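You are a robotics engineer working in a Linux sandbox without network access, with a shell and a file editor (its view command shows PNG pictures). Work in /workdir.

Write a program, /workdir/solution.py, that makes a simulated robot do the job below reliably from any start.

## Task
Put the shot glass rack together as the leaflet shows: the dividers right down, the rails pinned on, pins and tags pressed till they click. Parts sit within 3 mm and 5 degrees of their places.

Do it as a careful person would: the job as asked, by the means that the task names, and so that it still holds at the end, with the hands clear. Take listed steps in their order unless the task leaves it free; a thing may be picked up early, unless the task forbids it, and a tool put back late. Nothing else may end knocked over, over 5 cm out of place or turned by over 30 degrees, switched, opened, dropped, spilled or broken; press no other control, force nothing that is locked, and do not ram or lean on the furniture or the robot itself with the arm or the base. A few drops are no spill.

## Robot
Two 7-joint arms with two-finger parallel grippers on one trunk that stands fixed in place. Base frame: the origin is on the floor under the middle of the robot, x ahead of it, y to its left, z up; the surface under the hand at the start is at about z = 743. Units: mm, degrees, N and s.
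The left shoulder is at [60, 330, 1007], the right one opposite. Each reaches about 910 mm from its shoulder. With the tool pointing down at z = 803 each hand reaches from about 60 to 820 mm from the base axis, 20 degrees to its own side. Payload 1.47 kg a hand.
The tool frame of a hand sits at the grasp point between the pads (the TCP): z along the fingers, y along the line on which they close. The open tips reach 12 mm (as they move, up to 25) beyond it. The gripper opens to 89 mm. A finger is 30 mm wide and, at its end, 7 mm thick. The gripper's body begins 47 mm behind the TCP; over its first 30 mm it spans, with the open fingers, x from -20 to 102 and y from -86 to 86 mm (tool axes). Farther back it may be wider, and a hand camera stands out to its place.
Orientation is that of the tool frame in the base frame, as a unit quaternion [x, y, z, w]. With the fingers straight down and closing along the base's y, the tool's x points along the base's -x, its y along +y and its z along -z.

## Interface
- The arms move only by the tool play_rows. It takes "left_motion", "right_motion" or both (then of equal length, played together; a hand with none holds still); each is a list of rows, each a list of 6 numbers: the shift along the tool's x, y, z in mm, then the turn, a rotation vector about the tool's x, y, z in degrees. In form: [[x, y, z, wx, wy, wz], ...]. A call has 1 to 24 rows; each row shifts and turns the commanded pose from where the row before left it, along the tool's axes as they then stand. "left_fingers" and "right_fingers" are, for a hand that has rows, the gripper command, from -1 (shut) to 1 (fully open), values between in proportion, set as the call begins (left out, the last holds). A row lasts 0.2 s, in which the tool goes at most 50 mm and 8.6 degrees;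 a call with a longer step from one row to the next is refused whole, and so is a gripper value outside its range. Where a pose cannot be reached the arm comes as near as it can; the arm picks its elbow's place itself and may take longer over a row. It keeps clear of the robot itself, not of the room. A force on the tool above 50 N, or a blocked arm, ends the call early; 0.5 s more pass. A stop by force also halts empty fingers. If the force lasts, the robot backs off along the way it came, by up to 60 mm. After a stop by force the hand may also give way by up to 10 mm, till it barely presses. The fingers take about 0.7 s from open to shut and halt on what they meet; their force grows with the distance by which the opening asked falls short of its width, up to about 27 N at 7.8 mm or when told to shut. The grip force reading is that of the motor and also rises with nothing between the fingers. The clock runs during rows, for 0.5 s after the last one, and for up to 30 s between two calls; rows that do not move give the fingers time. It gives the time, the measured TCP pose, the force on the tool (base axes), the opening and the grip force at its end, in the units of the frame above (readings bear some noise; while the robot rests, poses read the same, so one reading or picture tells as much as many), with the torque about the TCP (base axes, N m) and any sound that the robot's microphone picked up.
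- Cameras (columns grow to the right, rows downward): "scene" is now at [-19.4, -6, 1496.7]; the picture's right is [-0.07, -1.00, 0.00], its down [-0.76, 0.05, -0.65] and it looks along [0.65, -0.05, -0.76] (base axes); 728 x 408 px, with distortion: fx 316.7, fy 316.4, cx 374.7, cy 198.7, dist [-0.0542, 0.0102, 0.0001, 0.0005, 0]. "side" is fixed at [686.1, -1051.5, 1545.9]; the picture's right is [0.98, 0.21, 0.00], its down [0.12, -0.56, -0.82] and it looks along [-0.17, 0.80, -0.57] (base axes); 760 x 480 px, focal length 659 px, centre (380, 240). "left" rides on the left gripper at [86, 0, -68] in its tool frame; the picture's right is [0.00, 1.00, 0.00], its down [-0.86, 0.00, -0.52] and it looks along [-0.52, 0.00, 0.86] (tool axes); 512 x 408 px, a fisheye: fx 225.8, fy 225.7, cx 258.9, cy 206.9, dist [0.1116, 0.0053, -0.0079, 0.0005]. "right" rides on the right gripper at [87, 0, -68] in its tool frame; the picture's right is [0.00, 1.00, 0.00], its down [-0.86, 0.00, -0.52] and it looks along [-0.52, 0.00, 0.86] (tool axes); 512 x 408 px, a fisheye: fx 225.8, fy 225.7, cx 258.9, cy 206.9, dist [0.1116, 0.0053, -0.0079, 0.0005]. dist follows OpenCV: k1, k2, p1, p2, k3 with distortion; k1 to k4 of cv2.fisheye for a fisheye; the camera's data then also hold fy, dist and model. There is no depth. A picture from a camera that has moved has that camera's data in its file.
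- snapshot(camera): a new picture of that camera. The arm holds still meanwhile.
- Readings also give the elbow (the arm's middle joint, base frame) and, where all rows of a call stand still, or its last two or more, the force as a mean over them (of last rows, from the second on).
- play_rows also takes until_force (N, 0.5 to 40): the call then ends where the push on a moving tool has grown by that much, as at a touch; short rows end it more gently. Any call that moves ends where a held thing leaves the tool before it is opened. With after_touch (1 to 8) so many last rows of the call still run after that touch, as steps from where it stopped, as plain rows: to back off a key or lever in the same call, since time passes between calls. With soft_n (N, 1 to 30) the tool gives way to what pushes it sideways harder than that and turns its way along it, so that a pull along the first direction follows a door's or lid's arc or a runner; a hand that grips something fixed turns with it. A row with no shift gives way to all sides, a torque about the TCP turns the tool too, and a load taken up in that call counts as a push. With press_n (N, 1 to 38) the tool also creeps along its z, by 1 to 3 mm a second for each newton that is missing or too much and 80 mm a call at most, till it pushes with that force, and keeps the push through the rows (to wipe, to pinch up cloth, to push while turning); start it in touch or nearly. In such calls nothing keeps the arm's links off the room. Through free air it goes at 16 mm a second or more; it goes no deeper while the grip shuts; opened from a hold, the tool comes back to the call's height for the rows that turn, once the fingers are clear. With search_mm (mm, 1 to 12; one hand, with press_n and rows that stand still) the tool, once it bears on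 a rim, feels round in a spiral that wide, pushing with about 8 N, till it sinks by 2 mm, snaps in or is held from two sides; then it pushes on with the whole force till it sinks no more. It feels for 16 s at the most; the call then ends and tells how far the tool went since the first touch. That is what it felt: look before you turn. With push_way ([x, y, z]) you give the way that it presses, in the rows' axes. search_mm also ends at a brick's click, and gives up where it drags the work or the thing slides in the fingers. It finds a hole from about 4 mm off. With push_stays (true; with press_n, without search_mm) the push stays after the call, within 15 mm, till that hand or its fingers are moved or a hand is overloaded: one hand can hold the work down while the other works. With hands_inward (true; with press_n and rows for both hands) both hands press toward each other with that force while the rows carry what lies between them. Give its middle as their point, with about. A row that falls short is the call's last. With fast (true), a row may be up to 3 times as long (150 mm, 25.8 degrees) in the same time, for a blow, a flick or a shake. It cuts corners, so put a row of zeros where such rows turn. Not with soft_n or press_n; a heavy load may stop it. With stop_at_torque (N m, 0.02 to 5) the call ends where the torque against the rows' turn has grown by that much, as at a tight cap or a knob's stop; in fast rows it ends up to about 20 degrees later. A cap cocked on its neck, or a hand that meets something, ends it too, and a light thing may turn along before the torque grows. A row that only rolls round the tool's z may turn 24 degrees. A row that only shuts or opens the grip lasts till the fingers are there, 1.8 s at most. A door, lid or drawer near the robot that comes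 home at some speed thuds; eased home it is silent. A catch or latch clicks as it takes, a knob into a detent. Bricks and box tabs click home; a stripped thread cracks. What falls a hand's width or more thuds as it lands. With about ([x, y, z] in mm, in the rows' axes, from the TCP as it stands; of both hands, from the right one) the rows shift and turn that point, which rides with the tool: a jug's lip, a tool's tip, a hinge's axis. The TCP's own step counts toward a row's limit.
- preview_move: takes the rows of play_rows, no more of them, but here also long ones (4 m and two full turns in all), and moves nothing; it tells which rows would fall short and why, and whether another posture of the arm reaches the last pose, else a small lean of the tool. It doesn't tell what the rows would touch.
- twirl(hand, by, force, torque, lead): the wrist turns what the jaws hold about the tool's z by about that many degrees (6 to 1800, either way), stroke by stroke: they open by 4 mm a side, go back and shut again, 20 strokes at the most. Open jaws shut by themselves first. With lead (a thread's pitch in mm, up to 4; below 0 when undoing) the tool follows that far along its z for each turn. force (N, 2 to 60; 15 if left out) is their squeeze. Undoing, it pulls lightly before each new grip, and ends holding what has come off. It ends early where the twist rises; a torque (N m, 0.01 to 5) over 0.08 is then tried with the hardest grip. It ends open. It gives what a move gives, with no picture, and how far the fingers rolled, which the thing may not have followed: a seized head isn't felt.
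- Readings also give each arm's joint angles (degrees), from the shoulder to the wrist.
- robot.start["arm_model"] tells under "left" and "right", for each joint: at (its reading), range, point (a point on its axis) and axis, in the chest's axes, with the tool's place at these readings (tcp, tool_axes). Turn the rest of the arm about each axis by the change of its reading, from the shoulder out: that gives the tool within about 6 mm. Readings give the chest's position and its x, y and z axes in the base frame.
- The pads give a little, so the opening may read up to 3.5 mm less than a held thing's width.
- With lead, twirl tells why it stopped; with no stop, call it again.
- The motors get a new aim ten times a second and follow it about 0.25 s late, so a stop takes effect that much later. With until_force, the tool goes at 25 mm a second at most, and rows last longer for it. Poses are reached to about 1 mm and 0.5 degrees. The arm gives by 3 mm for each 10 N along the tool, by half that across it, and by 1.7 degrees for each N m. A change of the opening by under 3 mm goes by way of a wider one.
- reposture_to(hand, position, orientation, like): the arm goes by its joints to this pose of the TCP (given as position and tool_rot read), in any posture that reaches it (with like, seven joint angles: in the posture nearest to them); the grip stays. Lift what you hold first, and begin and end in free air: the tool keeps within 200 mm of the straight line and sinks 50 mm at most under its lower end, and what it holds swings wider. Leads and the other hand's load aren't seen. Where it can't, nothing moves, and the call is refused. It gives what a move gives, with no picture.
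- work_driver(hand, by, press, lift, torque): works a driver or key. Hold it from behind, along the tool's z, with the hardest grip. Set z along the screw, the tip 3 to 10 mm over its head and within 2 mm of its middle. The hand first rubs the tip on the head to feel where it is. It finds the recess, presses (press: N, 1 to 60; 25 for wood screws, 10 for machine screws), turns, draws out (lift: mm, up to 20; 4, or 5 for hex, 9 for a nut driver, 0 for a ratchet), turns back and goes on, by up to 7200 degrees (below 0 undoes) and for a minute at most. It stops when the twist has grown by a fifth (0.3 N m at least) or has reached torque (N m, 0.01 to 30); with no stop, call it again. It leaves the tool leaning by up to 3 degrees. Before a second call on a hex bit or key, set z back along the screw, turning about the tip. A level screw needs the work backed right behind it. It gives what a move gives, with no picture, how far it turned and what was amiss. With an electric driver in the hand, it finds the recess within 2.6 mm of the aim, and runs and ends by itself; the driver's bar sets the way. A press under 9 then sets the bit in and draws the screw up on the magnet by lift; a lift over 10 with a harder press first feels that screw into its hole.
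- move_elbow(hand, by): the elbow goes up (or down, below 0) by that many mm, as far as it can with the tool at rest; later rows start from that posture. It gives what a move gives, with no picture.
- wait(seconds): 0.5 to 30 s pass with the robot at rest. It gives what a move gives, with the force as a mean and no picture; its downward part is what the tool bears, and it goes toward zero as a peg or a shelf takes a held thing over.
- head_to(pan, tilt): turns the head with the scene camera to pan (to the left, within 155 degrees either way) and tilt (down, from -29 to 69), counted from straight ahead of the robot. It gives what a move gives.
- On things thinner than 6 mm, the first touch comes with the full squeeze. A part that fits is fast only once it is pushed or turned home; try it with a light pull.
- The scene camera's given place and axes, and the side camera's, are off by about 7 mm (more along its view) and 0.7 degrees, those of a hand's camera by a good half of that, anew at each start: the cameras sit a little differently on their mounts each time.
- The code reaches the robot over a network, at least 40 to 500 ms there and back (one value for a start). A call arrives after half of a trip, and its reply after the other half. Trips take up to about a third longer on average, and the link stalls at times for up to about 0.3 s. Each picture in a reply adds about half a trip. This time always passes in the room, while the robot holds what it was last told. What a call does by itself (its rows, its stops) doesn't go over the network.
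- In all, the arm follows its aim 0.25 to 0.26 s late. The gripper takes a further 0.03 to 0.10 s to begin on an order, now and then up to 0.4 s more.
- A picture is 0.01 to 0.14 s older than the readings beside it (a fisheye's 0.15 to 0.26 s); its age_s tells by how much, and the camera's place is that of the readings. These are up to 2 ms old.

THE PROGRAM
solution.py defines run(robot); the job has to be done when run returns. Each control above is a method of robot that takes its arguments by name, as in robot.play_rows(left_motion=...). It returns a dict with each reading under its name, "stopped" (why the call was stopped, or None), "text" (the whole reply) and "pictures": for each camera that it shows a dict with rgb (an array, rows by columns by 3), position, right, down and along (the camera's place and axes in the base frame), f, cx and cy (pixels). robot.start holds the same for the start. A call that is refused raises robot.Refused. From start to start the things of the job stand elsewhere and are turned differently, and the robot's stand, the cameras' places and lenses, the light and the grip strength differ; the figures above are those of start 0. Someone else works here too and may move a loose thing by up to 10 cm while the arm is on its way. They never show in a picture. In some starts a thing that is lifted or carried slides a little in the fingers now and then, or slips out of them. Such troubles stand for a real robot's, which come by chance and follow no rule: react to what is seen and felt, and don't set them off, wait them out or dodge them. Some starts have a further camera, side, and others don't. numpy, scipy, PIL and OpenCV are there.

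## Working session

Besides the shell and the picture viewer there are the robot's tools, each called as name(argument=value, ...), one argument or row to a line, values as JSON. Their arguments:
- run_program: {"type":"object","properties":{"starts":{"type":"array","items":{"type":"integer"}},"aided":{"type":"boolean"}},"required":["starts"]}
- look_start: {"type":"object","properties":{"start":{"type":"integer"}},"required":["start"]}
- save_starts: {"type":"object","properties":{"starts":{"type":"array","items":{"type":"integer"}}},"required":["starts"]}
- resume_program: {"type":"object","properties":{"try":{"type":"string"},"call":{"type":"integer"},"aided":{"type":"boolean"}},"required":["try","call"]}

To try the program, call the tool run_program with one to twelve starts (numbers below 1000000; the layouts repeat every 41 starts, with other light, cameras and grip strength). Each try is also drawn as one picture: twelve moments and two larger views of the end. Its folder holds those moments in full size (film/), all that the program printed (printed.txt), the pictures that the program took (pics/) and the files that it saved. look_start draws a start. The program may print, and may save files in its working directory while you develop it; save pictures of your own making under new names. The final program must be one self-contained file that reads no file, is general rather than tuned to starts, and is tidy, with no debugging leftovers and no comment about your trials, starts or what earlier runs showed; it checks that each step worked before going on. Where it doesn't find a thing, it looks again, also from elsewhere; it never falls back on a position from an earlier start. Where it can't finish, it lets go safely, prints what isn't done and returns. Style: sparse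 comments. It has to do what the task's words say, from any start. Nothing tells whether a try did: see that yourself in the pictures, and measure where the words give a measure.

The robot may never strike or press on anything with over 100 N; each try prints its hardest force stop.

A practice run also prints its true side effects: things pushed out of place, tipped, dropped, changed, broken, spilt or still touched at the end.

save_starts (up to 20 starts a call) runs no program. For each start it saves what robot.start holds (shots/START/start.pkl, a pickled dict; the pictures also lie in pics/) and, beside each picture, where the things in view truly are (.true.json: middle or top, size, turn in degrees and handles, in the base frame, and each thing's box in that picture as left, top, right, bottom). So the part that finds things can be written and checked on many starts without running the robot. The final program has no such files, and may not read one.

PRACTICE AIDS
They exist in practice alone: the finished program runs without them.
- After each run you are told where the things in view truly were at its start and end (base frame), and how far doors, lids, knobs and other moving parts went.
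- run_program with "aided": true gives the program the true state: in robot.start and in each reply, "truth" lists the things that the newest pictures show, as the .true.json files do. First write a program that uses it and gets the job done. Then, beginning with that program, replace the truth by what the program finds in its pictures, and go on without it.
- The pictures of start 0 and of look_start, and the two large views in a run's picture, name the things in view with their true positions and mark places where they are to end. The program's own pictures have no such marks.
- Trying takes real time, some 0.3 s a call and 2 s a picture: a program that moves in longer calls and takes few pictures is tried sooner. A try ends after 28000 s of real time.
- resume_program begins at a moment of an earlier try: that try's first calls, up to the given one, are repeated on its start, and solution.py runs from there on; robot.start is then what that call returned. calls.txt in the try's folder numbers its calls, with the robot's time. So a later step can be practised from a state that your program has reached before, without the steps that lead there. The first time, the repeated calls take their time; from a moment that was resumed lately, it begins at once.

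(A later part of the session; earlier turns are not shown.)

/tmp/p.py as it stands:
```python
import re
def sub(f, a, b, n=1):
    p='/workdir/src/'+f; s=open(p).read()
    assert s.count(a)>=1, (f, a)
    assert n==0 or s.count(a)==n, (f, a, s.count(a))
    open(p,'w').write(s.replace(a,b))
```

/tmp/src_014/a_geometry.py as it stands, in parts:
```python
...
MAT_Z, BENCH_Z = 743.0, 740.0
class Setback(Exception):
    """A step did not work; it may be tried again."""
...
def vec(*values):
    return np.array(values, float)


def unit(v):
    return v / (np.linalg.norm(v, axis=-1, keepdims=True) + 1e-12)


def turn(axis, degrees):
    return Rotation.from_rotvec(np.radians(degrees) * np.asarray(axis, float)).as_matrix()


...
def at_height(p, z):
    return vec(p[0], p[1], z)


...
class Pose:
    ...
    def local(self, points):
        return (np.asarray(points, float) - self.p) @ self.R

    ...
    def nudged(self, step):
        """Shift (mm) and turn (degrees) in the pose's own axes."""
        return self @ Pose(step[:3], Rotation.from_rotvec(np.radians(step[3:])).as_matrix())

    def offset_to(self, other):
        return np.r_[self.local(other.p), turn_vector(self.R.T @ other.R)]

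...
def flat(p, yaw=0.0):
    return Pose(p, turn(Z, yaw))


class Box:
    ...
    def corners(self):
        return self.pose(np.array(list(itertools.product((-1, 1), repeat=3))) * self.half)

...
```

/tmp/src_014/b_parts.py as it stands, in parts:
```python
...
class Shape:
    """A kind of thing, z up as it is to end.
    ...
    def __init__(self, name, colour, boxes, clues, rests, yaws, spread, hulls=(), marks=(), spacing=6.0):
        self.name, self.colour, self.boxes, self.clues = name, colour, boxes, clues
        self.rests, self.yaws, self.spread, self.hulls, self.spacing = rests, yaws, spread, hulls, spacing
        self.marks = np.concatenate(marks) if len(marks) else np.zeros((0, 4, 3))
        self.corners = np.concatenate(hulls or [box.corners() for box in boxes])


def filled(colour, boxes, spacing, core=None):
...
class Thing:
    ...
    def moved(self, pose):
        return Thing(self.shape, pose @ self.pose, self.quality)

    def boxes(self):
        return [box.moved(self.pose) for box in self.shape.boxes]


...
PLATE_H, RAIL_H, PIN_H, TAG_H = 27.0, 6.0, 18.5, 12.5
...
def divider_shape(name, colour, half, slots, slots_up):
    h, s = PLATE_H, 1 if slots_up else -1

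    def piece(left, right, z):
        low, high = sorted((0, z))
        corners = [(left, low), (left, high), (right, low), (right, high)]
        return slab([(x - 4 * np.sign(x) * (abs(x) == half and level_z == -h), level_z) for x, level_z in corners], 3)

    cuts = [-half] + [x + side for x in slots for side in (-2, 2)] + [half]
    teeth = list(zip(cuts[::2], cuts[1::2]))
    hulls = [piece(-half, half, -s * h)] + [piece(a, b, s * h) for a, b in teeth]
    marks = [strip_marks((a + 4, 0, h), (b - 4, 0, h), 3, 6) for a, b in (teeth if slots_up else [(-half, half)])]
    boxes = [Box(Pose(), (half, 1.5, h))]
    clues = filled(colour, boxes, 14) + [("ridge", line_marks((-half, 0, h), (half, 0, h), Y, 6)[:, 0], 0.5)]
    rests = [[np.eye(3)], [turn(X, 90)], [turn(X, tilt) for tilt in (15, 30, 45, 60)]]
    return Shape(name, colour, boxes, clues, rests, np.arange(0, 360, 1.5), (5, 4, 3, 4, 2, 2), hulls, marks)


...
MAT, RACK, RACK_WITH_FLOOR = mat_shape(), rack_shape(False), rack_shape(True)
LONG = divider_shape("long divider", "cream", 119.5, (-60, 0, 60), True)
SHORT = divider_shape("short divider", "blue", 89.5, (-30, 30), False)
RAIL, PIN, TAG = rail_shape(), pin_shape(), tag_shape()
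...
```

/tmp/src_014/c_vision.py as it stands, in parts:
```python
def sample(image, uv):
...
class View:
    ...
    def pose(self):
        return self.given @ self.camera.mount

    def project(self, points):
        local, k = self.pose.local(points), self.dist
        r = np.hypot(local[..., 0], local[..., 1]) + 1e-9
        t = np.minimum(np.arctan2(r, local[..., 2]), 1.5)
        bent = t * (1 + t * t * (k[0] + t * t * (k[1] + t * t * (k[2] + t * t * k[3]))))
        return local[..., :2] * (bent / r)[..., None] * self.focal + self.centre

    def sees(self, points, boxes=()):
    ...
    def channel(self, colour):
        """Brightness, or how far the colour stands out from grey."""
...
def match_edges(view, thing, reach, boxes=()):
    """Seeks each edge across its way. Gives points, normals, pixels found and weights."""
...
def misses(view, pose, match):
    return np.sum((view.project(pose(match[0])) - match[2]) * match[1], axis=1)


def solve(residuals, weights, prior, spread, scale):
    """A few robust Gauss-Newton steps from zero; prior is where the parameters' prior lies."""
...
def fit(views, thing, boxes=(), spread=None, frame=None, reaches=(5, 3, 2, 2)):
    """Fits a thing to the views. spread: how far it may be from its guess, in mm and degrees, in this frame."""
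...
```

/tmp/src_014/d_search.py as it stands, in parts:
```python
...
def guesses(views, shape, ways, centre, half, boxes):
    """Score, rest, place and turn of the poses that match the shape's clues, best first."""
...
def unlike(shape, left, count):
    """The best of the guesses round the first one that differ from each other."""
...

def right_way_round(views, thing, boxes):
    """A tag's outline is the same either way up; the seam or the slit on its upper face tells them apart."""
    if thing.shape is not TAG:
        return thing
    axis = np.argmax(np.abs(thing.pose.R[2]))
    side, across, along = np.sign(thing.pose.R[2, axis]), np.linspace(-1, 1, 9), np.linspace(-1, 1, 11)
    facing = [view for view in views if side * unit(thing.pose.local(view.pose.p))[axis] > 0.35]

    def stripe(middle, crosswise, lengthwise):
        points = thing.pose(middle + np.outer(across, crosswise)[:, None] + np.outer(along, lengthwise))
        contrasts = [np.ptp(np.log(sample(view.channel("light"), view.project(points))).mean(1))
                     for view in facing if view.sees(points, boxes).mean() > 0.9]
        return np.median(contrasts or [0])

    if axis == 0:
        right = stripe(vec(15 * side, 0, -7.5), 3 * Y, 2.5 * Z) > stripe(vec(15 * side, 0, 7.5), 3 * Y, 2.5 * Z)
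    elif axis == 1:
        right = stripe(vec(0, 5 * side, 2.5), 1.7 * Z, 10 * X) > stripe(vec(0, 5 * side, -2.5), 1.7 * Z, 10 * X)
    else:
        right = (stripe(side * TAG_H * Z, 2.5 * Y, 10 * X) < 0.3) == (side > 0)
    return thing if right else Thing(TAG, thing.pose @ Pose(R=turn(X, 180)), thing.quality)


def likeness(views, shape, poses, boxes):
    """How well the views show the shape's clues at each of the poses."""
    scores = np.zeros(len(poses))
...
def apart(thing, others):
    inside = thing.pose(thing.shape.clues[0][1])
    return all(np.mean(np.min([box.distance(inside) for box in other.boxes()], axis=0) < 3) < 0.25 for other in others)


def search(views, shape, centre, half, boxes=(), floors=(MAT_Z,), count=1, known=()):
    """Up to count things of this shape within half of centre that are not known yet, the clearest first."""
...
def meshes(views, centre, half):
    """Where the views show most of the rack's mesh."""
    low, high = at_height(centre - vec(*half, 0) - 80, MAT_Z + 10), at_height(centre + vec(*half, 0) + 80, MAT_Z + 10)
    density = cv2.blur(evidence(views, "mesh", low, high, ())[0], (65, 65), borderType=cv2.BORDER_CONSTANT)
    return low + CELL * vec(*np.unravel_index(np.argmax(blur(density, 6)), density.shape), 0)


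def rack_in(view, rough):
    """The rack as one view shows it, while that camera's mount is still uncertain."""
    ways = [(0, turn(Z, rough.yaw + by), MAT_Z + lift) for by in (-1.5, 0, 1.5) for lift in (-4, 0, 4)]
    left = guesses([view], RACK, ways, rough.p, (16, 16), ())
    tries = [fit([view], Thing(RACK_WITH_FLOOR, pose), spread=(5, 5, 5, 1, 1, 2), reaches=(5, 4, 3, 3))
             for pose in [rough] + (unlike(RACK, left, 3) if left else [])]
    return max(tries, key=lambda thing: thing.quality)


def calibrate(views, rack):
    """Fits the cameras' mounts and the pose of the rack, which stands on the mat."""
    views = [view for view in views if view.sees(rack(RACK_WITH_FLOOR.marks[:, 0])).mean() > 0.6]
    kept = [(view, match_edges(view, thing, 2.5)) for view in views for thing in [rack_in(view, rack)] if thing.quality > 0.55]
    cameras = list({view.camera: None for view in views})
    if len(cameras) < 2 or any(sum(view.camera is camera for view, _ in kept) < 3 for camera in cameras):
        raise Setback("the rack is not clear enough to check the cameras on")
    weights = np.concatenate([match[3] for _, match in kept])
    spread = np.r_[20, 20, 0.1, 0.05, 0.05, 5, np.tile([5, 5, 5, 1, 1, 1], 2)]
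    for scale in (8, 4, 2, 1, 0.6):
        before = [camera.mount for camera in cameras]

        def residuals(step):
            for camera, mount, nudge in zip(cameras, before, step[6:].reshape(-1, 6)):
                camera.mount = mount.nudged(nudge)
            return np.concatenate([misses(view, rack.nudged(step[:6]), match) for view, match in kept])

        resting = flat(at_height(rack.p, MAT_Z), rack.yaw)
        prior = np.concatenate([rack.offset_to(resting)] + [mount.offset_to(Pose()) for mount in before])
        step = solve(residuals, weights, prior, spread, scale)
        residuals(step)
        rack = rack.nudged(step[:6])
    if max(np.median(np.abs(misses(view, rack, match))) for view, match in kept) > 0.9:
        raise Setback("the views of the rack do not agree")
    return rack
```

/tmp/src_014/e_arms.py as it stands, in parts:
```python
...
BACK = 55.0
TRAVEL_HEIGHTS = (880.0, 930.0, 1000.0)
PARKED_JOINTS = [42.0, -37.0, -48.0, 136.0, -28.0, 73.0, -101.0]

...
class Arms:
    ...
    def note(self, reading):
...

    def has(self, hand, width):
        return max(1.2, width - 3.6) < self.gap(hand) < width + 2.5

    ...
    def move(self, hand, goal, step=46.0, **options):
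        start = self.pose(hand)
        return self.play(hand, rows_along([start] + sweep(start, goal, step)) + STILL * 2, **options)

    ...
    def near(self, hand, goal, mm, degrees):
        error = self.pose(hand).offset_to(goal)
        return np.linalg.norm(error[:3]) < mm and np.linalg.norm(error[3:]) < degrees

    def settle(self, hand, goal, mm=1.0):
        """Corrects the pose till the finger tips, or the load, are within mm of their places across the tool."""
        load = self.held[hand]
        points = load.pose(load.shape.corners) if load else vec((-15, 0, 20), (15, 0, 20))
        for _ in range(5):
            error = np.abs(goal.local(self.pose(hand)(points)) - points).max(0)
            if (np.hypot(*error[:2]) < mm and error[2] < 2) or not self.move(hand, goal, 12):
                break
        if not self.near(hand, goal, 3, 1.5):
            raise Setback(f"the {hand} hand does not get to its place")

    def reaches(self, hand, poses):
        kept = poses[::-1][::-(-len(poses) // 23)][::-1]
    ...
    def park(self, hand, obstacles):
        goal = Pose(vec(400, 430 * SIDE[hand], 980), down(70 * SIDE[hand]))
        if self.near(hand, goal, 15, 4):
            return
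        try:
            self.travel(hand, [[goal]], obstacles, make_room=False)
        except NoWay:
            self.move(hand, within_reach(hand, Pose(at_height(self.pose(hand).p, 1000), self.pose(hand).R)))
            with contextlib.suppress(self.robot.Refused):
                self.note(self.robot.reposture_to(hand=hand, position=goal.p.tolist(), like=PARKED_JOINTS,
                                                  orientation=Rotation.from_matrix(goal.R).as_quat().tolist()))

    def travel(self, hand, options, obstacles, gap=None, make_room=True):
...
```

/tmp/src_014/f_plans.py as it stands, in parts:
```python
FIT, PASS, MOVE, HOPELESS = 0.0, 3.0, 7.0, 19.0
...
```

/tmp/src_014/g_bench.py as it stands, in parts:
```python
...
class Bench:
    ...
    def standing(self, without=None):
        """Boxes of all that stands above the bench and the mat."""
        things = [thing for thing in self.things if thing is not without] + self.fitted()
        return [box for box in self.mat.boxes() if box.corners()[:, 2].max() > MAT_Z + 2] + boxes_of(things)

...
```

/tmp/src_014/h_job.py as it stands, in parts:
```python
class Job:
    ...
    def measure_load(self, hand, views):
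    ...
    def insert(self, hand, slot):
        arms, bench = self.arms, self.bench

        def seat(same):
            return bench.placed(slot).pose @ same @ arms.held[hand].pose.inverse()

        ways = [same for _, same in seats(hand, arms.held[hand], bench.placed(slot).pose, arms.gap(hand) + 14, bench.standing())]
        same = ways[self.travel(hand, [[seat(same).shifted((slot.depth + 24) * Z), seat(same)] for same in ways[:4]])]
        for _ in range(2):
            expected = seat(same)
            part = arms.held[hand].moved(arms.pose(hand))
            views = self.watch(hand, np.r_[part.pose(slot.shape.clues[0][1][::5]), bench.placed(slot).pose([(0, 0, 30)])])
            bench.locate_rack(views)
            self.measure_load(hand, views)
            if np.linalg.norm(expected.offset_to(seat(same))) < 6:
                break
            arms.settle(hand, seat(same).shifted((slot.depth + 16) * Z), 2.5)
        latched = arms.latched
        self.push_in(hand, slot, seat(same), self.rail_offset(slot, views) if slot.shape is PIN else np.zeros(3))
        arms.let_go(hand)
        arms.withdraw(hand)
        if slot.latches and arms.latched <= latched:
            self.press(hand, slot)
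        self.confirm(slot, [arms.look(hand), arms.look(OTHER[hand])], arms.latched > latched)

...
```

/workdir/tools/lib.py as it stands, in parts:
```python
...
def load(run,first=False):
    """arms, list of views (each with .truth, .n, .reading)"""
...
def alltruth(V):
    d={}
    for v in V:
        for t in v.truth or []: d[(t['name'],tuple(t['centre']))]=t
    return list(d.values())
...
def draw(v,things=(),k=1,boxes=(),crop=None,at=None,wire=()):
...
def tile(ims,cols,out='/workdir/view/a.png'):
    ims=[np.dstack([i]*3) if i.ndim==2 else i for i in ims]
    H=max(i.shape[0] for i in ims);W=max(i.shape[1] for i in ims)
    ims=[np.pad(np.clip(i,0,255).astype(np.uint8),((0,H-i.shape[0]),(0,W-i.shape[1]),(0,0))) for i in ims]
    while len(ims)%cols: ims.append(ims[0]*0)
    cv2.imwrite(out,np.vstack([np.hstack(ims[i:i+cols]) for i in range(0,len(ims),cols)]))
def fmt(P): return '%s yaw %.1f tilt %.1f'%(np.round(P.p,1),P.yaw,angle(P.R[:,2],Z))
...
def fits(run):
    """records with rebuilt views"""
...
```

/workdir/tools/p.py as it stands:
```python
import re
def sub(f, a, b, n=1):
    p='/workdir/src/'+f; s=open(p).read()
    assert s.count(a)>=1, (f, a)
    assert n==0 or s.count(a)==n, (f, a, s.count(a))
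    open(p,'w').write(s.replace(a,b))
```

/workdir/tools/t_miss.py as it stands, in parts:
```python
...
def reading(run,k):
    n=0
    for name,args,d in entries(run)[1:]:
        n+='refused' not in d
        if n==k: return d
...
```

View /workdir/view/a.png

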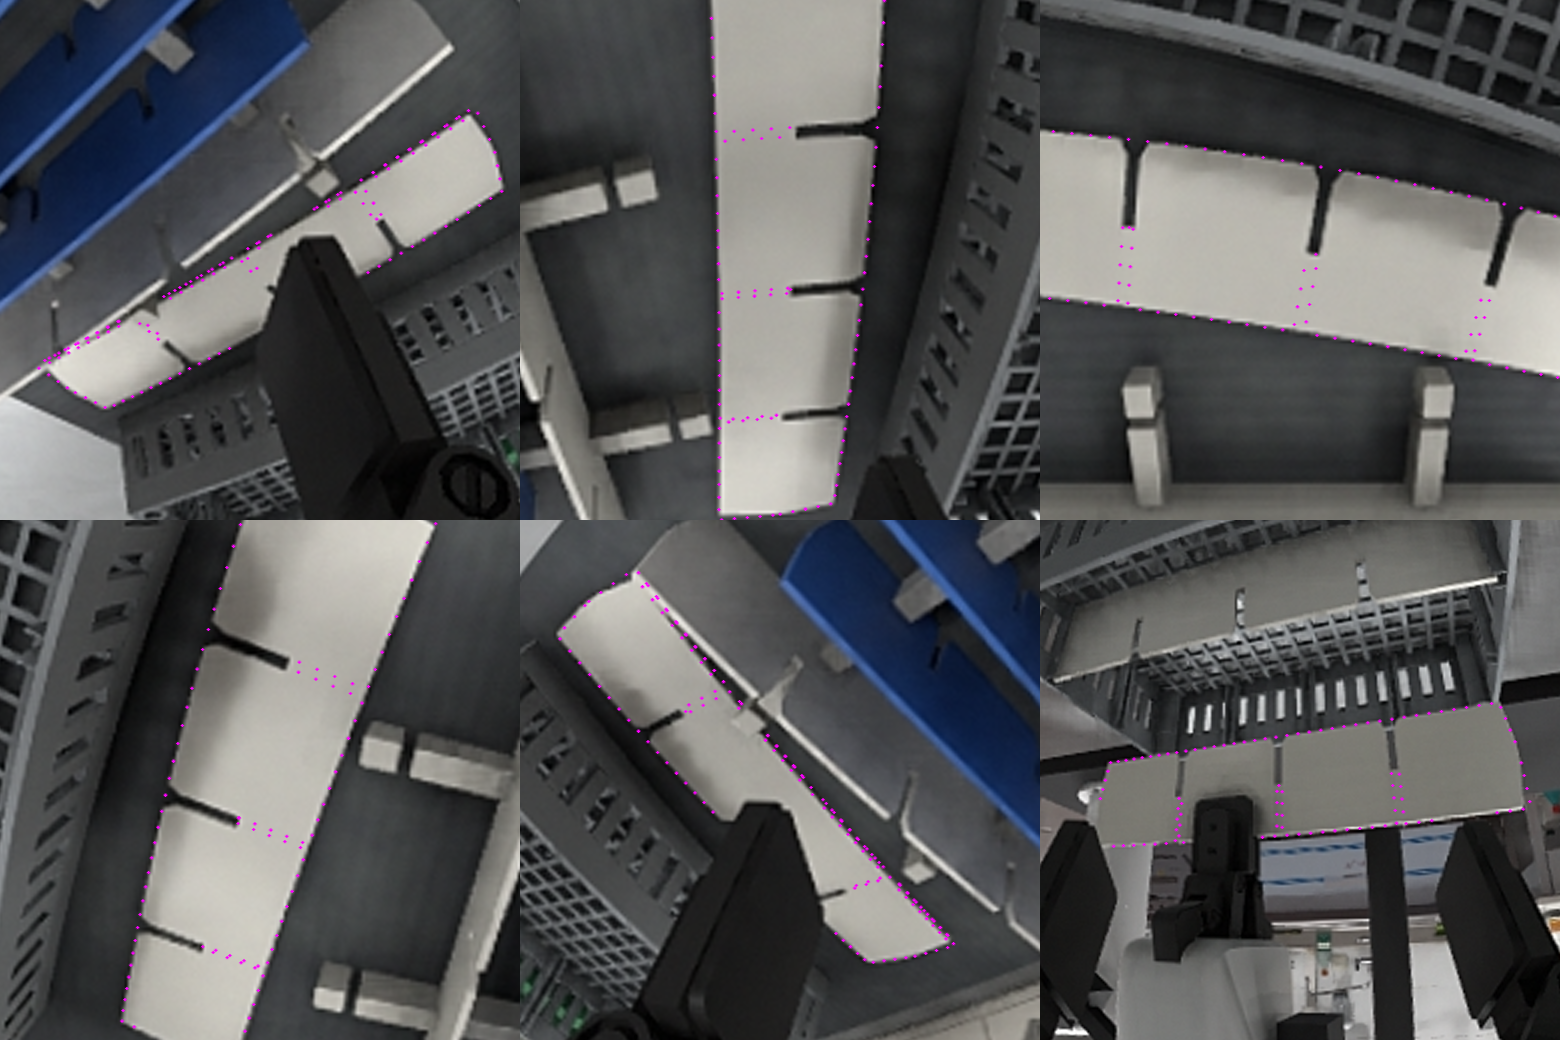

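```bash
cd /workdir && cat > tools/t_slot.py <<'E'
exec(open('/workdir/tools/lib.py').read())
import os
def side(views,thing,boxes):
    xs,z=((-60,0,60),14) if thing.shape is LONG else ((-30,30),-14)
    out=[]
    for view,x in itertools.product(views,xs):
        pts=thing.pose(np.array([[[(x+dx,0,s*z+dz) for dz in range(-6,7,2)] for dx in (-6,-1,0,1,6)] for s in (1,-1)]))
        if abs(unit(thing.pose.local(view.pose.p)-x*X)[1])>0.5 and view.sees(pts,boxes).mean()>0.9:
            m=np.log(sample(view.channel('light'),view.project(pts))).mean(2)
            c=np.abs(m[:,1:4]-m[:,[0,4]].mean(1,keepdims=True)).max(1)
            out.append(c[0]-c[1])
    return out
for run in sorted(os.listdir('runs')):
    if not run.startswith(('013','014')): continue
    F=fits(run); line=[]
    for r in F:
        if r['shape'] in (LONG,SHORT) and (r['kind']=='search' or (len(r['views'])==2 and r['spread'][0]==6)):
            for t in r['result']:
                o=side(r['views'],t,r['boxes'])
                line.append('%s%s%d:%s'%(r['kind'][0],r['shape'].name[0].upper(),len(o),'%.2f'%np.median(o) if o else '-'))
    print(run,' '.join(line),flush=True)
E
python tools/t_slot.py | cut -c1-330
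```

```text
013_start1 sL4:0.40 sL7:0.22 sS3:0.01 sS4:0.05 sS0:- rL0:- sL2:0.72 rL2:0.35 rS2:0.06 rS2:0.22 sS6:0.61 rS1:0.24 rS1:0.51 rS2:0.21
013_start11 sL7:0.72 sL7:0.26 sS2:-0.01 sS0:- sS4:0.05 sL3:0.91 sL1:0.48 rL3:0.72 rL2:-0.00 rL3:0.01 rL2:-0.00 rL2:0.46 rS2:0.06 rS2:0.20 rS2:0.26
013_start15 sL4:0.39 sL7:0.44 sS3:0.00 sS0:- sS4:0.02 rL0:- sL2:1.09 rL2:0.33 rS2:0.09 rS2:0.02 rS2:0.25
013_start16 sL4:0.40 sL7:0.39 sS3:-0.00 sS0:- sS4:0.10 rL0:- sL2:0.29 sL2:0.41 sL5:0.02 sL2:0.62 sL2:0.45 sL5:0.37 sL2:0.62 sL2:0.47 sL5:0.33 rL2:0.54 rL2:0.45 rS2:0.24 rS2:0.10 sS0:- sS0:- rS2:0.26
013_start17 sL3:0.72 sL7:0.49 sS2:-0.01 sS0:- sS4:0.05 rL2:0.46 rL2:0.29 rS2:0.18 rS2:0.15 rS2:0.21
013_start22 sL2:0.66 sL7:0.31 sS2:0.00 sS0:- sS4:0.01 rL2:0.29 rL2:0.46 rS2:0.19 rS2:0.11 rS2:0.20 rS2:0.13
013_start32 sL3:0.68 sL7:0.38 sS3:-0.01 sS0:- sS4:0.09 rL2:0.35 sL2:1.06 rL2:0.26 rS2:0.13 rS2:0.10 rS2:0.22
013_start35 sL4:0.64 sL7:0.39 sS3:0.00 sS0:- sS4:0.10 rL0:- rL2:0.46 rS2:0.15 rS2:0.32 rS2:0.24
013_start37 sL3:0.61 sL7:0.37 sS3:-0.00 sS0:- sS4:0.13 rL2:0.33 sL2:1.31 rL2:0.41 rS0:- rS2:0.16 rS2:0.18
013_start4 sL4:0.63 sL7:0.38 sS3:0.00 sS1:0.48 sS4:0.02 rL1:0.58 rL2:0.44 rS2:0.08 rS2:0.08 rS2:0.34
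013_start7 sL4:0.47 sL7:0.28 sS4:0.03 sS4:0.12 sS0:- rL2:0.49 rL2:0.44 rS2:0.21 rS2:0.18 rS2:0.16
013_start8 sL3:0.56 sL7:0.24 sS3:-0.00 sS1:0.33 sS4:0.07 rL0:- rL2:0.47 rS2:0.26 rS2:0.27 rS2:0.19
014_start10 sL3:0.42 sL7:0.43 sS3:-0.00 sS0:- sS4:0.05 rL2:0.49 rL2:0.46 rL2:0.49 rS2:0.23 rS2:0.19 rS2:0.19
014_start12 sL3:0.60 sL7:0.48 sS1:-0.01 sS0:- sS4:0.04 rL2:0.25 rL2:0.38 rS2:0.15 rS2:0.14 rS2:0.32
014_start14 sL4:0.73 sL6:0.70 sS3:-0.01 sS4:0.02 sS0:- rL2:0.68 rL2:0.47 rS2:0.09 rS2:0.27 rS2:0.18
014_start15 sL4:0.41 sL7:0.43 sS3:0.00 sS0:- sS4:0.04 rL0:- rL2:0.36 rS2:0.11 rS2:0.28 rS2:0.25
014_start19 sL4:0.55 sL7:0.32 sS3:-0.01 sS0:- sS4:0.08 rL0:- sL2:0.63 sL3:0.64 sL2:0.41 sL2:1.33 sL2:0.75 sL4:0.47 sL3:0.42 sL3:0.35 sL3:0.36 sL4:0.42 sL4:0.39
014_start2 sL4:0.55 sL7:0.34 sS3:-0.00 sS0:- sS4:0.08 rL2:0.30 rL2:0.60 rS0:- rS0:- rS2:0.11 rS2:0.16
014_start21 sL3:0.74 sL7:0.56 sS3:0.01 sS0:- sS4:0.00 rL2:0.59 rL2:0.25 rS2:0.13 rS2:0.15 rS2:0.27
014_start3 sL12:-1.24 sL7:0.29 sS3:0.00 sS0:- sS4:0.06 rL2:0.47 rL2:-0.56 rL2:-0.93 rL3:-0.43 rS2:0.19 rS2:0.24 rS2:0.09 sS6:0.78 rS2:0.14 rS2:0.13 sS3:0.08 rS2:0.20 rS2:0.14 sS4:0.48 rS2:0.29 rS2:0.11 sS4:0.48 rS2:0.17 rS2:0.15 sS6:0.31 rS2:0.22 rS2:0.11 sS3:0.33 sS5:0.23
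014_start4 sL4:0.68 sL7:0.38 sS3:-0.00 sS0:- sS4:0.03 rL1:0.31 rL2:0.45 rS2:0.16 rS2:0.05 rS2:0.34
014_start5 sL4:0.43 sL7:0.43 sS3:-0.00 sS0:- sS4:0.06 rL1:0.45 rL2:0.36 rS2:0.24 rS2:0.04 rS2:0.15
014_start6 sL4:0.38 sL7:0.25 sS0:- sS2:-0.01 sS4:0.11 rL0:- sL2:0.99 rL2:0.50 rS2:0.29 rS2:0.34 rS2:0.19 rS2:0.18 rS2:0.13
014_start9 sL4:0.50 sL7:0.36 sS2:-0.01 sS4:0.08 sS0:- rL2:0.43 rL2:0.49 rS2:0.21 rS2:0.14 rS2:0.27
```

```bash
cd /workdir && cat > tools/t_cal.py <<'E'
exec(open('/workdir/tools/lib.py').read())
for run in sys.argv[1:]:
    A,V=load(run)
    V=V[:10]; views=V[2:10]
    centre=meshes(V[:2],vec(630,30,0),(200,250))
    for v in views:
        centre=meshes([v],centre,(130,130)); found=search([v],RACK,centre,(50,50),floors=(MAT_Z-4,MAT_Z,MAT_Z+4))
        if found and found[0].quality>0.7: rack=found[0].pose; break
    T=[t for t in alltruth(V) if t['name']=='shot glass rack'][0]
    print(run,fmt(rack),T['centre'],T['yaw'])
    for v in views:
        t=rack_in(v,rack); print('  ',v.n,'sees %.2f'%v.sees(rack(RACK_WITH_FLOOR.marks[:,0])).mean(),'q%.2f'%t.quality,fmt(t.pose))
    try: print(fmt(calibrate(views,rack)))
    except Setback as e: print(e)
    print([Pose().offset_to(c.mount) for c in A.cameras.values()])
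E
python tools/t_cal.py 014_start6 014_start14 013_start8
```

```text
014_start6 [591.7   9.  745.3] yaw 17.7 tilt 0.3 [595.0, 12.0, 773.0] -162.0
   11 sees 0.96 q0.72 [610.4  17.4 731.5] yaw 18.1 tilt 0.3
   14 sees 0.95 q0.87 [593.7  13.7 731.2] yaw 18.1 tilt 0.4
   17 sees 0.94 q0.87 [592.6  11.5 731.4] yaw 18.1 tilt 0.2
   20 sees 0.94 q0.87 [593.7   9.9 731.1] yaw 18.1 tilt 0.2
   26 sees 0.97 q0.90 [591.7   9.  745.3] yaw 17.8 tilt 0.4
   29 sees 0.91 q0.91 [590.8  15.4 746.1] yaw 17.8 tilt 0.4
   33 sees 0.96 q0.90 [596.3  16.2 745.7] yaw 17.7 tilt 0.3
   36 sees 0.92 q0.92 [598.3  12.3 745.1] yaw 17.8 tilt 0.3
the views of the rack do not agree
[array([ -0.2,   3.8, -11.1,  -0.2,  -0.1,   0.1]), array([ 1.7,  0.1,  3.5, -0.2,  0.4, -0.1])]
014_start14 [650.  140.4 749.1] yaw 94.9 tilt 0.2 [653.0, 138.0, 773.0] -85.0
   11 sees 0.96 q0.88 [649.7 140.2 749.2] yaw 94.8 tilt 0.1
   14 sees 0.94 q0.93 [651.1 134.5 749.5] yaw 94.8 tilt 0.5
   17 sees 0.97 q0.93 [656.3 135.8 749.7] yaw 94.9 tilt 0.3
   20 sees 0.94 q0.59 [649.6 139.7 749.3] yaw 94.9 tilt 0.5
   26 sees 0.97 q0.86 [650.6 135.7 746.3] yaw 94.9 tilt 0.2
   29 sees 0.85 q0.91 [649.2 138.6 746.1] yaw 94.9 tilt 0.1
   33 sees 0.97 q0.62 [630.1 128.9 747.4] yaw 95.6 tilt 0.1
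   36 sees 0.94 q0.63 [645.7 126.7 746.9] yaw 95.5 tilt 0.2
the views of the rack do not agree
[array([-0.4,  0.1,  7.6,  0.1, -0.4,  0.2]), array([ 2.8, -1.2,  4.1, -0.1, -0.1,  0.4])]
013_start8 [580.   11.6 742.7] yaw 76.8 tilt 0.6 [584.0, 9.0, 773.0] 77.0
   11 sees 0.93 q0.87 [579.6  11.7 742.7] yaw 76.8 tilt 0.9
   14 sees 0.96 q0.87 [580.2   5.7 743.3] yaw 76.8 tilt 0.6
   17 sees 0.96 q0.87 [586.7   4.9 743. ] yaw 76.8 tilt 0.8
   20 sees 0.96 q0.87 [588.8   9.9 743.4] yaw 76.8 tilt 0.6
   25 sees 0.92 q0.93 [584.3   6.9 735.1] yaw 76.7 tilt 0.3
   28 sees 0.96 q0.91 [582.7   8.1 735.8] yaw 76.6 tilt 0.4
   32 sees 0.98 q0.58 [576.1  11.3 735.7] yaw 76.7 tilt 0.7
   35 sees 0.96 q0.59 [576.2  11.4 735.4] yaw 76.6 tilt 0.5
the views of the rack do not agree
[array([-5. , -0. ,  2. , -0.7,  0.4, -0.2]), array([-0.8,  2.7, -6.8, -0.2,  0.5, -0.2])]
```

```bash
cd /workdir && python - <<'E'
exec(open('/workdir/tools/p.py').read())
s=open('src/d_search.py').read()
i=s.index('def rack_in(')
s=s[:i]+'''def rack_in(view, rough):
    """The rack as one view shows it, while that camera's mount is still uncertain."""
    ways = [(0, turn(Z, rough.yaw + by), MAT_Z + lift) for by in (-1.5, 0, 1.5) for lift in range(-12, 13, 4)]
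    left = guesses([view], RACK, ways, rough.p, (16, 16), ())
    tries = [fit([view], Thing(RACK_WITH_FLOOR, pose), spread=(5, 5, 5, 1, 1, 2), reaches=(5, 4, 3, 3))
             for pose in [rough] + (unlike(RACK, left, 4) if left else [])]
    return max(tries, key=lambda thing: thing.quality)


def calibrate(views, rack):
    """Fits the cameras' mounts and the pose of the rack, which stands on the mat."""
    views = [view for view in views if view.sees(rack(RACK_WITH_FLOOR.marks[:, 0])).mean() > 0.6]
    cameras = list({view.camera: None for view in views})
    spread = np.r_[20, 20, 0.1, 0.05, 0.05, 5, np.tile([5, 5, 5, 1, 1, 1], 2)]
    for least in (1, 3):
        found = {view: rack_in(view, rack) for view in views}
        best = {camera: max(found[view].quality for view in views if view.camera is camera) for camera in cameras}
        kept = [(view, match_edges(view, thing, 2.5)) for view, thing in found.items()
                if thing.quality > max(0.55, 0.88 * best[view.camera])]
        if len(cameras) < 2 or any(sum(view.camera is camera for view, _ in kept) < least for camera in cameras):
            raise Setback("the rack is not clear enough to check the cameras on")
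        weights = np.concatenate([match[3] for _, match in kept])
        for scale in (8, 4, 2, 1, 0.6):
            before = [camera.mount for camera in cameras]

            def residuals(step):
                for camera, mount, nudge in zip(cameras, before, step[6:].reshape(-1, 6)):
                    camera.mount = mount.nudged(nudge)
                return np.concatenate([misses(view, rack.nudged(step[:6]), match) for view, match in kept])

            resting = flat(at_height(rack.p, MAT_Z), rack.yaw)
            prior = np.concatenate([rack.offset_to(resting)] + [mount.offset_to(Pose()) for mount in before])
            step = solve(residuals, weights, prior, spread, scale)
            residuals(step)
            rack = rack.nudged(step[:6])
    if max(np.median(np.abs(misses(view, rack, match))) for view, match in kept) > 0.9:
        raise Setback("the views of the rack do not agree")
    return rack
'''
open('src/d_search.py','w').write(s)
t=open('tools/t_cal.py').read()
t=t.replace("""    for v in views:
        t=rack_in(v,rack); print('  ',v.n,'sees %.2f'%v.sees(rack(RACK_WITH_FLOOR.marks[:,0])).mean(),'q%.2f'%t.quality,fmt(t.pose))
""","").replace("print(run,fmt(rack),T['centre'],T['yaw'])","print(run,end=' ')").replace("print(fmt(calibrate(views,rack)))","R=calibrate(views,rack); print((R.p+30*Z-T['centre']),[round(fit([v],Thing(RACK_WITH_FLOOR,R),spread=(.01,)*6,reaches=(2,)).quality,2) for v in views],end=' ')").replace("print(e)","print(e,end=' ')")
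open('tools/t_cal.py','w').write(t)
E
(python tools/t_cal.py $(ls runs | grep 013_) > /tmp/c1.txt &) ; python tools/t_cal.py $(ls runs | grep 014_) > /tmp/c2.txt; sleep 10; cat /tmp/c1.txt /tmp/c2.txt | sed 's/array//g'
```

```text
013_start1 [0.4 0.3 0. ] [0.77, 0.82, 0.8, 0.78, 0.8, 0.86, 0.82, 0.82] [([ 1.8,  2.3, -6.7, -0. ,  0.1,  0.1]), ([-0.5, -1.4,  4.1, -0.1, -0.3,  0.1])]
013_start11 [-0.2  0.8  0.1] [0.84, 0.86, 0.9, 0.89, 0.92, 0.87, 0.9, 0.91] [([-4.1,  1.5, -1. ,  0.3, -0. ,  0.4]), ([-2.1,  3.2, -1.3, -0. ,  0.1, -0.2])]
013_start15 [ 0.1 -0.4 -0.1] [0.82, 0.82, 0.87, 0.87, 0.9, 0.93, 0.92, 0.93] [([-0.1,  0.8, -0.7,  0. ,  0.2, -0.4]), ([-0.7,  1.6, -8.1, -0.4,  0.3, -0.1])]
013_start16 [-0.7  1.   0. ] [0.84, 0.86, 0.87, 0.87, 0.9, 0.9, 0.89, 0.91] [([ 1.8, -1.8, -1.1,  0.3, -0.1,  0. ]), ([ 0.6,  2. , -5.4, -0.4,  0.1,  0.4])]
013_start17 [-0.1  0.2  0. ] [0.91, 0.94, 0.92, 0.9, 0.9, 0.91, 0.91, 0.89] [([-1.7, -1.8, -2.3, -0.1, -0.4,  0.4]), ([-2.8, -3.7,  0.5, -0.4,  0. ,  0.6])]
013_start22 [0.7 0.5 0. ] [0.88, 0.88, 0.88, 0.86, 0.92, 0.92, 0.91, 0.93] [([-5.5,  1.1, -3.9, -0.1, -0.2,  0.5]), ([-2.5, -1. ,  2.2, -0.1,  0.5, -0.2])]
013_start32 [ 0.7 -0.2 -0. ] [0.89, 0.91, 0.89, 0.87, 0.89, 0.89, 0.88, 0.87] [([ 0.2,  1.6, -2.3, -0.1, -0.1,  0.3]), ([-5.1, -1.7, -0.7, -0.5,  0. ,  0.3])]
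013_start35 [ 1.  -0.6  0. ] [0.89, 0.92, 0.91, 0.88, 0.89, 0.9, 0.9, 0.86] [([ 1.5, -2.5,  1.8,  0. ,  0.4, -0.1]), ([-0.1,  1.1,  5.8, -0.6,  0. , -0.6])]
013_start37 [0.9 0.2 0. ] [0.93, 0.89, 0.9, 0.91, 0.89, 0.92, 0.93, 0.92] [([-0.9,  0.1,  5.2,  0.5,  0.3,  0.3]), ([ 0.6, -1.6, -0.9, -0. , -0.1, -0.2])]
013_start4 [ 0.6 -0.5 -0. ] [0.86, 0.91, 0.88, 0.89, 0.77, 0.84, 0.81, 0.83] [([-2. ,  1.6,  3.6, -0.2,  0.1, -0.2]), ([-1. , -1. , -7.6,  0. , -0.3, -0.1])]
013_start7 [-0.1  0.3 -0. ] [0.84, 0.88, 0.85, 0.87, 0.88, 0.91, 0.9, 0.89] [([ 1.1,  1.5, -2.2, -0.7,  0.2,  0.1]), ([ 2.2,  1.4, -3.2, -0.3, -0.2, -0.3])]
013_start8 [-0.3 -0.5 -0. ] [0.86, 0.85, 0.85, 0.85, 0.89, 0.92, 0.89, 0.89] [([-4.8, -0. ,  2. , -0.7,  0.4, -0.2]), ([-0.9,  2.5, -6.8, -0.2,  0.5, -0.2])]
014_start10 [0.8 0.2 0. ] [0.85, 0.89, 0.87, 0.81, 0.91, 0.91, 0.9, 0.91] [([-2.3,  2.6,  6.8, -0.4,  0.5, -0.4]), ([ 2. , -0.5, -2.5, -0.2, -0. , -0.1])]
014_start12 [-0.4 -1.2 -0.2] [0.77, 0.8, 0.85, 0.8, 0.9, 0.9, 0.91, 0.9] [([-1.3,  1.7,  0.8,  0.1,  0.2, -0.1]), ([ 0.9,  2.6, -7.7, -0.3,  0.3, -0.3])]
014_start14 the rack is not clear enough to check the cameras on [([-0.7,  0.4,  7.6,  0.2, -0.3,  0.1]), ([ 3. , -1.1,  4.3, -0.1, -0.1,  0.4])]
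014_start15 [ 0.1 -0.4 -0.1] [0.79, 0.87, 0.89, 0.85, 0.89, 0.93, 0.92, 0.94] [([-0.1,  0.5, -0.5, -0. ,  0.2, -0.4]), ([-0.7,  1.3, -7.9, -0.5,  0.3, -0.2])]
014_start19 [ 0.4 -0.1  0. ] [0.93, 0.91, 0.91, 0.88, 0.86, 0.91, 0.85, 0.9] [([ 0.7, -0. , -2.5, -0.6,  0.1, -0.5]), ([ 2.1, -0.7,  6.4,  0. ,  0.2, -0.4])]
014_start2 [ 0.2 -0.3  0.1] [0.84, 0.89, 0.85, 0.84, 0.92, 0.87, 0.9, 0.92] [([-0.5,  1.1, -4.2, -0.1,  0.1,  0.3]), ([-0.8,  2.2,  6.7, -0.4,  0.4,  0. ])]
014_start21 [-1.   0.4  0. ] [0.88, 0.93, 0.91, 0.91, 0.82, 0.9, 0.87, 0.89] [([ 0.1,  2.6,  2.9, -0.1,  0. , -0.1]), ([-1.3, -1.6, -2.2,  0. , -0.1,  0.2])]
014_start3 [-0.4  0.2 -0. ] [0.91, 0.93, 0.91, 0.89, 0.92, 0.91, 0.93, 0.89] [([ 1.6, -1.6, -0.1, -0.4,  0.2,  0.1]), ([-1.5,  5.6, -4.4,  0. , -0.1,  0. ])]
014_start4 [ 0.7 -0.5 -0. ] [0.88, 0.91, 0.88, 0.89, 0.79, 0.84, 0.83, 0.8] [([-2.3,  1.5,  3.8, -0.2,  0.2, -0.1]), ([-1. , -1.4, -7.5, -0. , -0.3, -0.1])]
014_start5 [-0.5  0.3 -0.2] [0.94, 0.86, 0.92, 0.85, 0.89, 0.91, 0.9, 0.86] [([ 1. , -1.3,  0.6, -0.5, -0.3, -0.3]), ([ 2.6, -1.8, -7.3, -0.3,  0.2,  0.1])]
014_start6 [-0.8  0.2 -0. ] [0.82, 0.86, 0.87, 0.88, 0.91, 0.88, 0.9, 0.91] [([ -0.1,   3.8, -11.1,  -0.2,  -0.2,   0.2]), ([ 1.9,  0.1,  3.5, -0.2,  0.4, -0. ])]
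014_start9 [0.1 0.7 0. ] [0.76, 0.86, 0.84, 0.82, 0.9, 0.94, 0.9, 0.95] [([ 0. ,  2.8, -9.2, -0.4,  0.4,  0.2]), ([-1.1,  0.9,  0.9,  0. , -0.1, -0.1])]
```

```bash
cd /workdir && cat > /tmp/t.py <<'E'
exec(open('/workdir/tools/lib.py').read())
run='014_start14'
A,V=load(run)
views=V[2:10]
rack=flat((650,140.4,749),94.9)
try: rack=calibrate(views,rack)
except Setback as e: print(e)
rack=flat((653,138,743),94.9)
ims=[]
for v in views:
    t=rack_in(v,rack); t2=fit([v],Thing(RACK_WITH_FLOOR,rack),spread=(5,5,5,1,1,2),reaches=(3,2,2)); print(v.n,'q%.2f'%t.quality,fmt(t.pose),'| q%.2f'%t2.quality,fmt(t2.pose))
    ims.append(draw(v,[Thing(RACK,rack)],1))
tile(ims,4)
E
python /tmp/t.py
```

```text
the rack is not clear enough to check the cameras on
11 q0.88 [653.1 138.2 742.8] yaw 94.6 tilt 0.2 | q0.90 [653.  138.3 742.9] yaw 94.6 tilt 0.2
14 q0.93 [653.  138.4 742.8] yaw 94.6 tilt 0.2 | q0.93 [653.  138.3 742.8] yaw 94.6 tilt 0.2
17 q0.93 [652.8 138.4 742.9] yaw 94.6 tilt 0.2 | q0.93 [652.9 138.4 742.9] yaw 94.6 tilt 0.2
20 q0.94 [653.  138.5 742.7] yaw 94.6 tilt 0.2 | q0.94 [653.1 138.5 742.8] yaw 94.6 tilt 0.2
26 q0.86 [652.9 138.5 742.7] yaw 94.5 tilt 0.1 | q0.88 [652.9 138.4 742.7] yaw 94.5 tilt 0.1
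29 q0.91 [652.9 138.3 742.9] yaw 94.5 tilt 0.2 | q0.92 [652.9 138.3 742.9] yaw 94.5 tilt 0.2
33 q0.41 [666.2 130.3 742.1] yaw 94.9 tilt 0.6 | q0.25 [652.2 139.6 744.6] yaw 95.2 tilt 0.6
36 q0.29 [655.  147.3 734. ] yaw 95.8 tilt 0.9 | q0.23 [652.5 137.7 744.4] yaw 94.7 tilt 0.7
```

View /workdir/view/a.png

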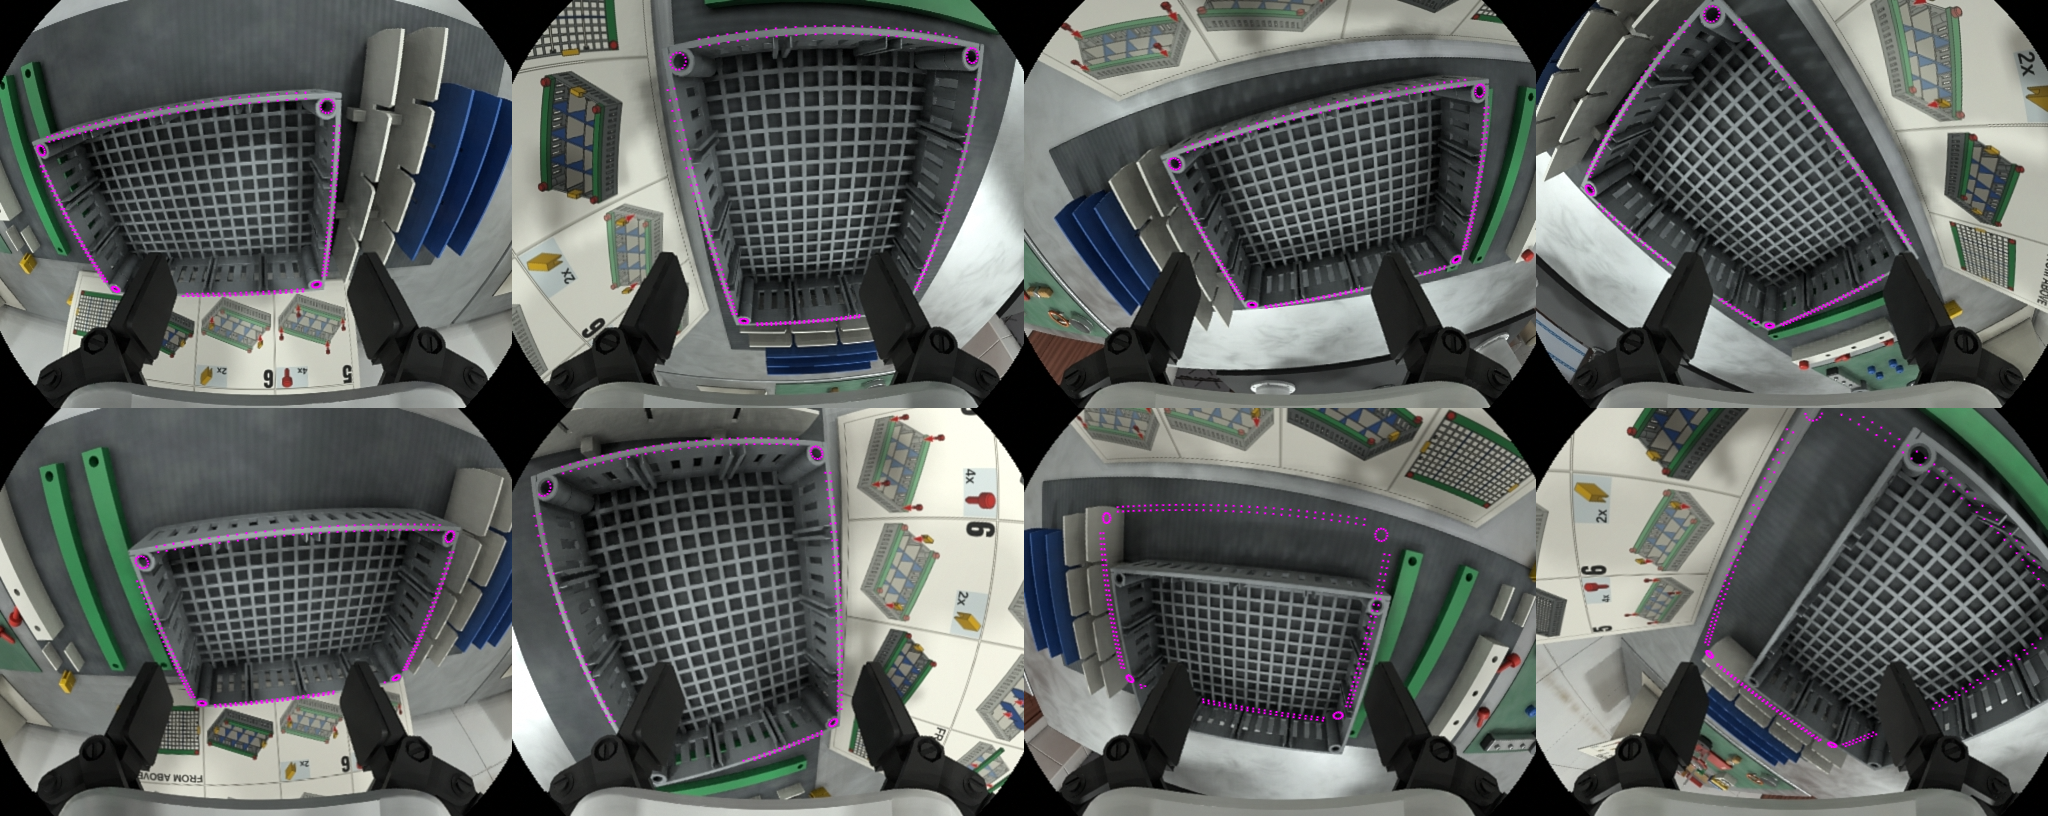

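```bash
cd /workdir && python - <<'E'
exec(open('/workdir/tools/p.py').read())
# slot side
sub('b_parts.py','''    return Shape(name, colour, boxes, clues, rests, np.arange(0, 360, 1.5), (5, 4, 3, 4, 2, 2), hulls, marks)
''','''    shape = Shape(name, colour, boxes, clues, rests, np.arange(0, 360, 1.5), (5, 4, 3, 4, 2, 2), hulls, marks)
    shape.slits = [vec(x, 0, s * h / 2) for x in slots]
    return shape
''')
sub('b_parts.py','''        self.corners = np.concatenate(hulls or [box.corners() for box in boxes])
''','''        self.corners = np.concatenate(hulls or [box.corners() for box in boxes])
        self.slits = []
''')
sub('d_search.py','''def right_way_round(views, thing, boxes):
    """A tag's outline is the same either way up; the seam or the slit on its upper face tells them apart."""
    if thing.shape is not TAG:
        return thing
''','''def divider_reversed(views, thing, boxes):
    """Whether the slits show on the side where the divider's pose has none."""
    patch = np.array([[(x, 0, z) for z in range(-6, 7, 2)] for x in (-6, 6, -1, 0, 1)])
    excess = []
    for view, slit in itertools.product(views, thing.shape.slits):
        points = thing.pose([slit + patch, slit * (1, 1, -1) + patch])
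        if abs(unit(thing.pose.local(view.pose.p) - slit)[1]) > 0.5 and view.sees(points, boxes).mean() > 0.9:
            light = np.log(sample(view.channel("light"), view.project(points))).mean(2)
            here, opposite = np.abs(light[:, 2:] - light[:, :2].mean(1, keepdims=True)).max(1)
            excess.append(opposite - here)
    return len(excess) > 1 and np.median(excess) > 0.12


def tag_reversed(views, thing, boxes):
    """A tag's outline is the same either way up; the seam or the slit on its upper face tells them apart."""
''')
sub('d_search.py','''    if axis == 0:
        right = stripe(vec(15 * side, 0, -7.5), 3 * Y, 2.5 * Z) > stripe(vec(15 * side, 0, 7.5), 3 * Y, 2.5 * Z)
    elif axis == 1:
        right = stripe(vec(0, 5 * side, 2.5), 1.7 * Z, 10 * X) > stripe(vec(0, 5 * side, -2.5), 1.7 * Z, 10 * X)
    else:
        right = (stripe(side * TAG_H * Z, 2.5 * Y, 10 * X) < 0.3) == (side > 0)
    return thing if right else Thing(TAG, thing.pose @ Pose(R=turn(X, 180)), thing.quality)
''','''    if axis == 0:
        return stripe(vec(15 * side, 0, -7.5), 3 * Y, 2.5 * Z) <= stripe(vec(15 * side, 0, 7.5), 3 * Y, 2.5 * Z)
    if axis == 1:
        return stripe(vec(0, 5 * side, 2.5), 1.7 * Z, 10 * X) <= stripe(vec(0, 5 * side, -2.5), 1.7 * Z, 10 * X)
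    return (stripe(side * TAG_H * Z, 2.5 * Y, 10 * X) < 0.3) != (side > 0)


def right_way_round(views, thing, boxes):
    test = tag_reversed if thing.shape is TAG else divider_reversed
    return thing.upended() if test(views, thing, boxes) else thing
''')
sub('b_parts.py','''    def boxes(self):
        return [box.moved(self.pose) for box in self.shape.boxes]
''','''    def upended(self):
        return Thing(self.shape, self.pose @ Pose(R=turn(X, 180)), self.quality)

    def boxes(self):
        return [box.moved(self.pose) for box in self.shape.boxes]
''')
sub('h_job.py','''            self.measure_load(hand, views)
            if np.linalg.norm(expected''','''            self.measure_load(hand, views)
            if divider_reversed(views, arms.held[hand].moved(arms.pose(hand)), bench.standing()):
                arms.held[hand], self.holds[hand].use = arms.held[hand].upended(), PASS
                raise Setback(f"the {slot.shape.name} is upside down")
            if np.linalg.norm(expected''')
# settle / park guards
sub('e_arms.py','''        points = load.pose(load.shape.corners) if load else vec((-15, 0, 20), (15, 0, 20))
        for _ in range(5):
            error = np.abs(goal.local(self.pose(hand)(points)) - points).max(0)
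            if (np.hypot(*error[:2]) < mm and error[2] < 2) or not self.move(hand, goal, 12):
                break
        if not self.near(hand, goal, 3, 1.5):
            raise Setback''','''        points = load.pose(load.shape.corners) if load else vec((-15, 0, 20), (15, 0, 20))
        start = self.pose(hand)
        for _ in range(5):
            error = np.abs(goal.local(self.pose(hand)(points)) - points).max(0)
            if (np.hypot(*error[:2]) < mm and error[2] < 2) or not self.move(hand, goal, 12) or self.pushes(hand):
                break
        if not self.near(hand, goal, 3, 1.5):
            self.move(hand, start, 12)
            raise Setback''')
sub('e_arms.py','''    def has(self, hand, width):''','''    def pushes(self, hand):
        return np.linalg.norm(self.reading[hand + "_ft_force"]) > 7

    def has(self, hand, width):''')
sub('e_arms.py','''            with contextlib.suppress(self.robot.Refused):
                self.note(self.robot.reposture_to(hand=hand, position=goal.p.tolist(), like=PARKED_JOINTS,
                                                  orientation=Rotation.from_matrix(goal.R).as_quat().tolist()))
''','''            if self.pose(hand).p[2] > FREE_AIR:
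                with contextlib.suppress(self.robot.Refused):
                    self.note(self.robot.reposture_to(hand=hand, position=goal.p.tolist(), like=PARKED_JOINTS,
                                                      orientation=Rotation.from_matrix(goal.R).as_quat().tolist()))
''')
sub('e_arms.py','''TRAVEL_HEIGHTS = (880.0, 930.0, 1000.0)
''','''TRAVEL_HEIGHTS, FREE_AIR = (880.0, 930.0, 1000.0), 920.0
''')
E
sed -n 1,40p tools/p.py; grep -n "arm_line" src/*.py
```

```text
import re
def sub(f, a, b, n=1):
    p='/workdir/src/'+f; s=open(p).read()
    assert s.count(a)>=1, (f, a)
    assert n==0 or s.count(a)==n, (f, a, s.count(a))
    open(p,'w').write(s.replace(a,b))
src/f_plans.py:253:def arm_line(hand, tool):
src/f_plans.py:265:        arms_apart = np.linalg.norm(arm_line(hand, pose)[:, None] - arm_line(OTHER[hand], other), axis=-1).min()
```

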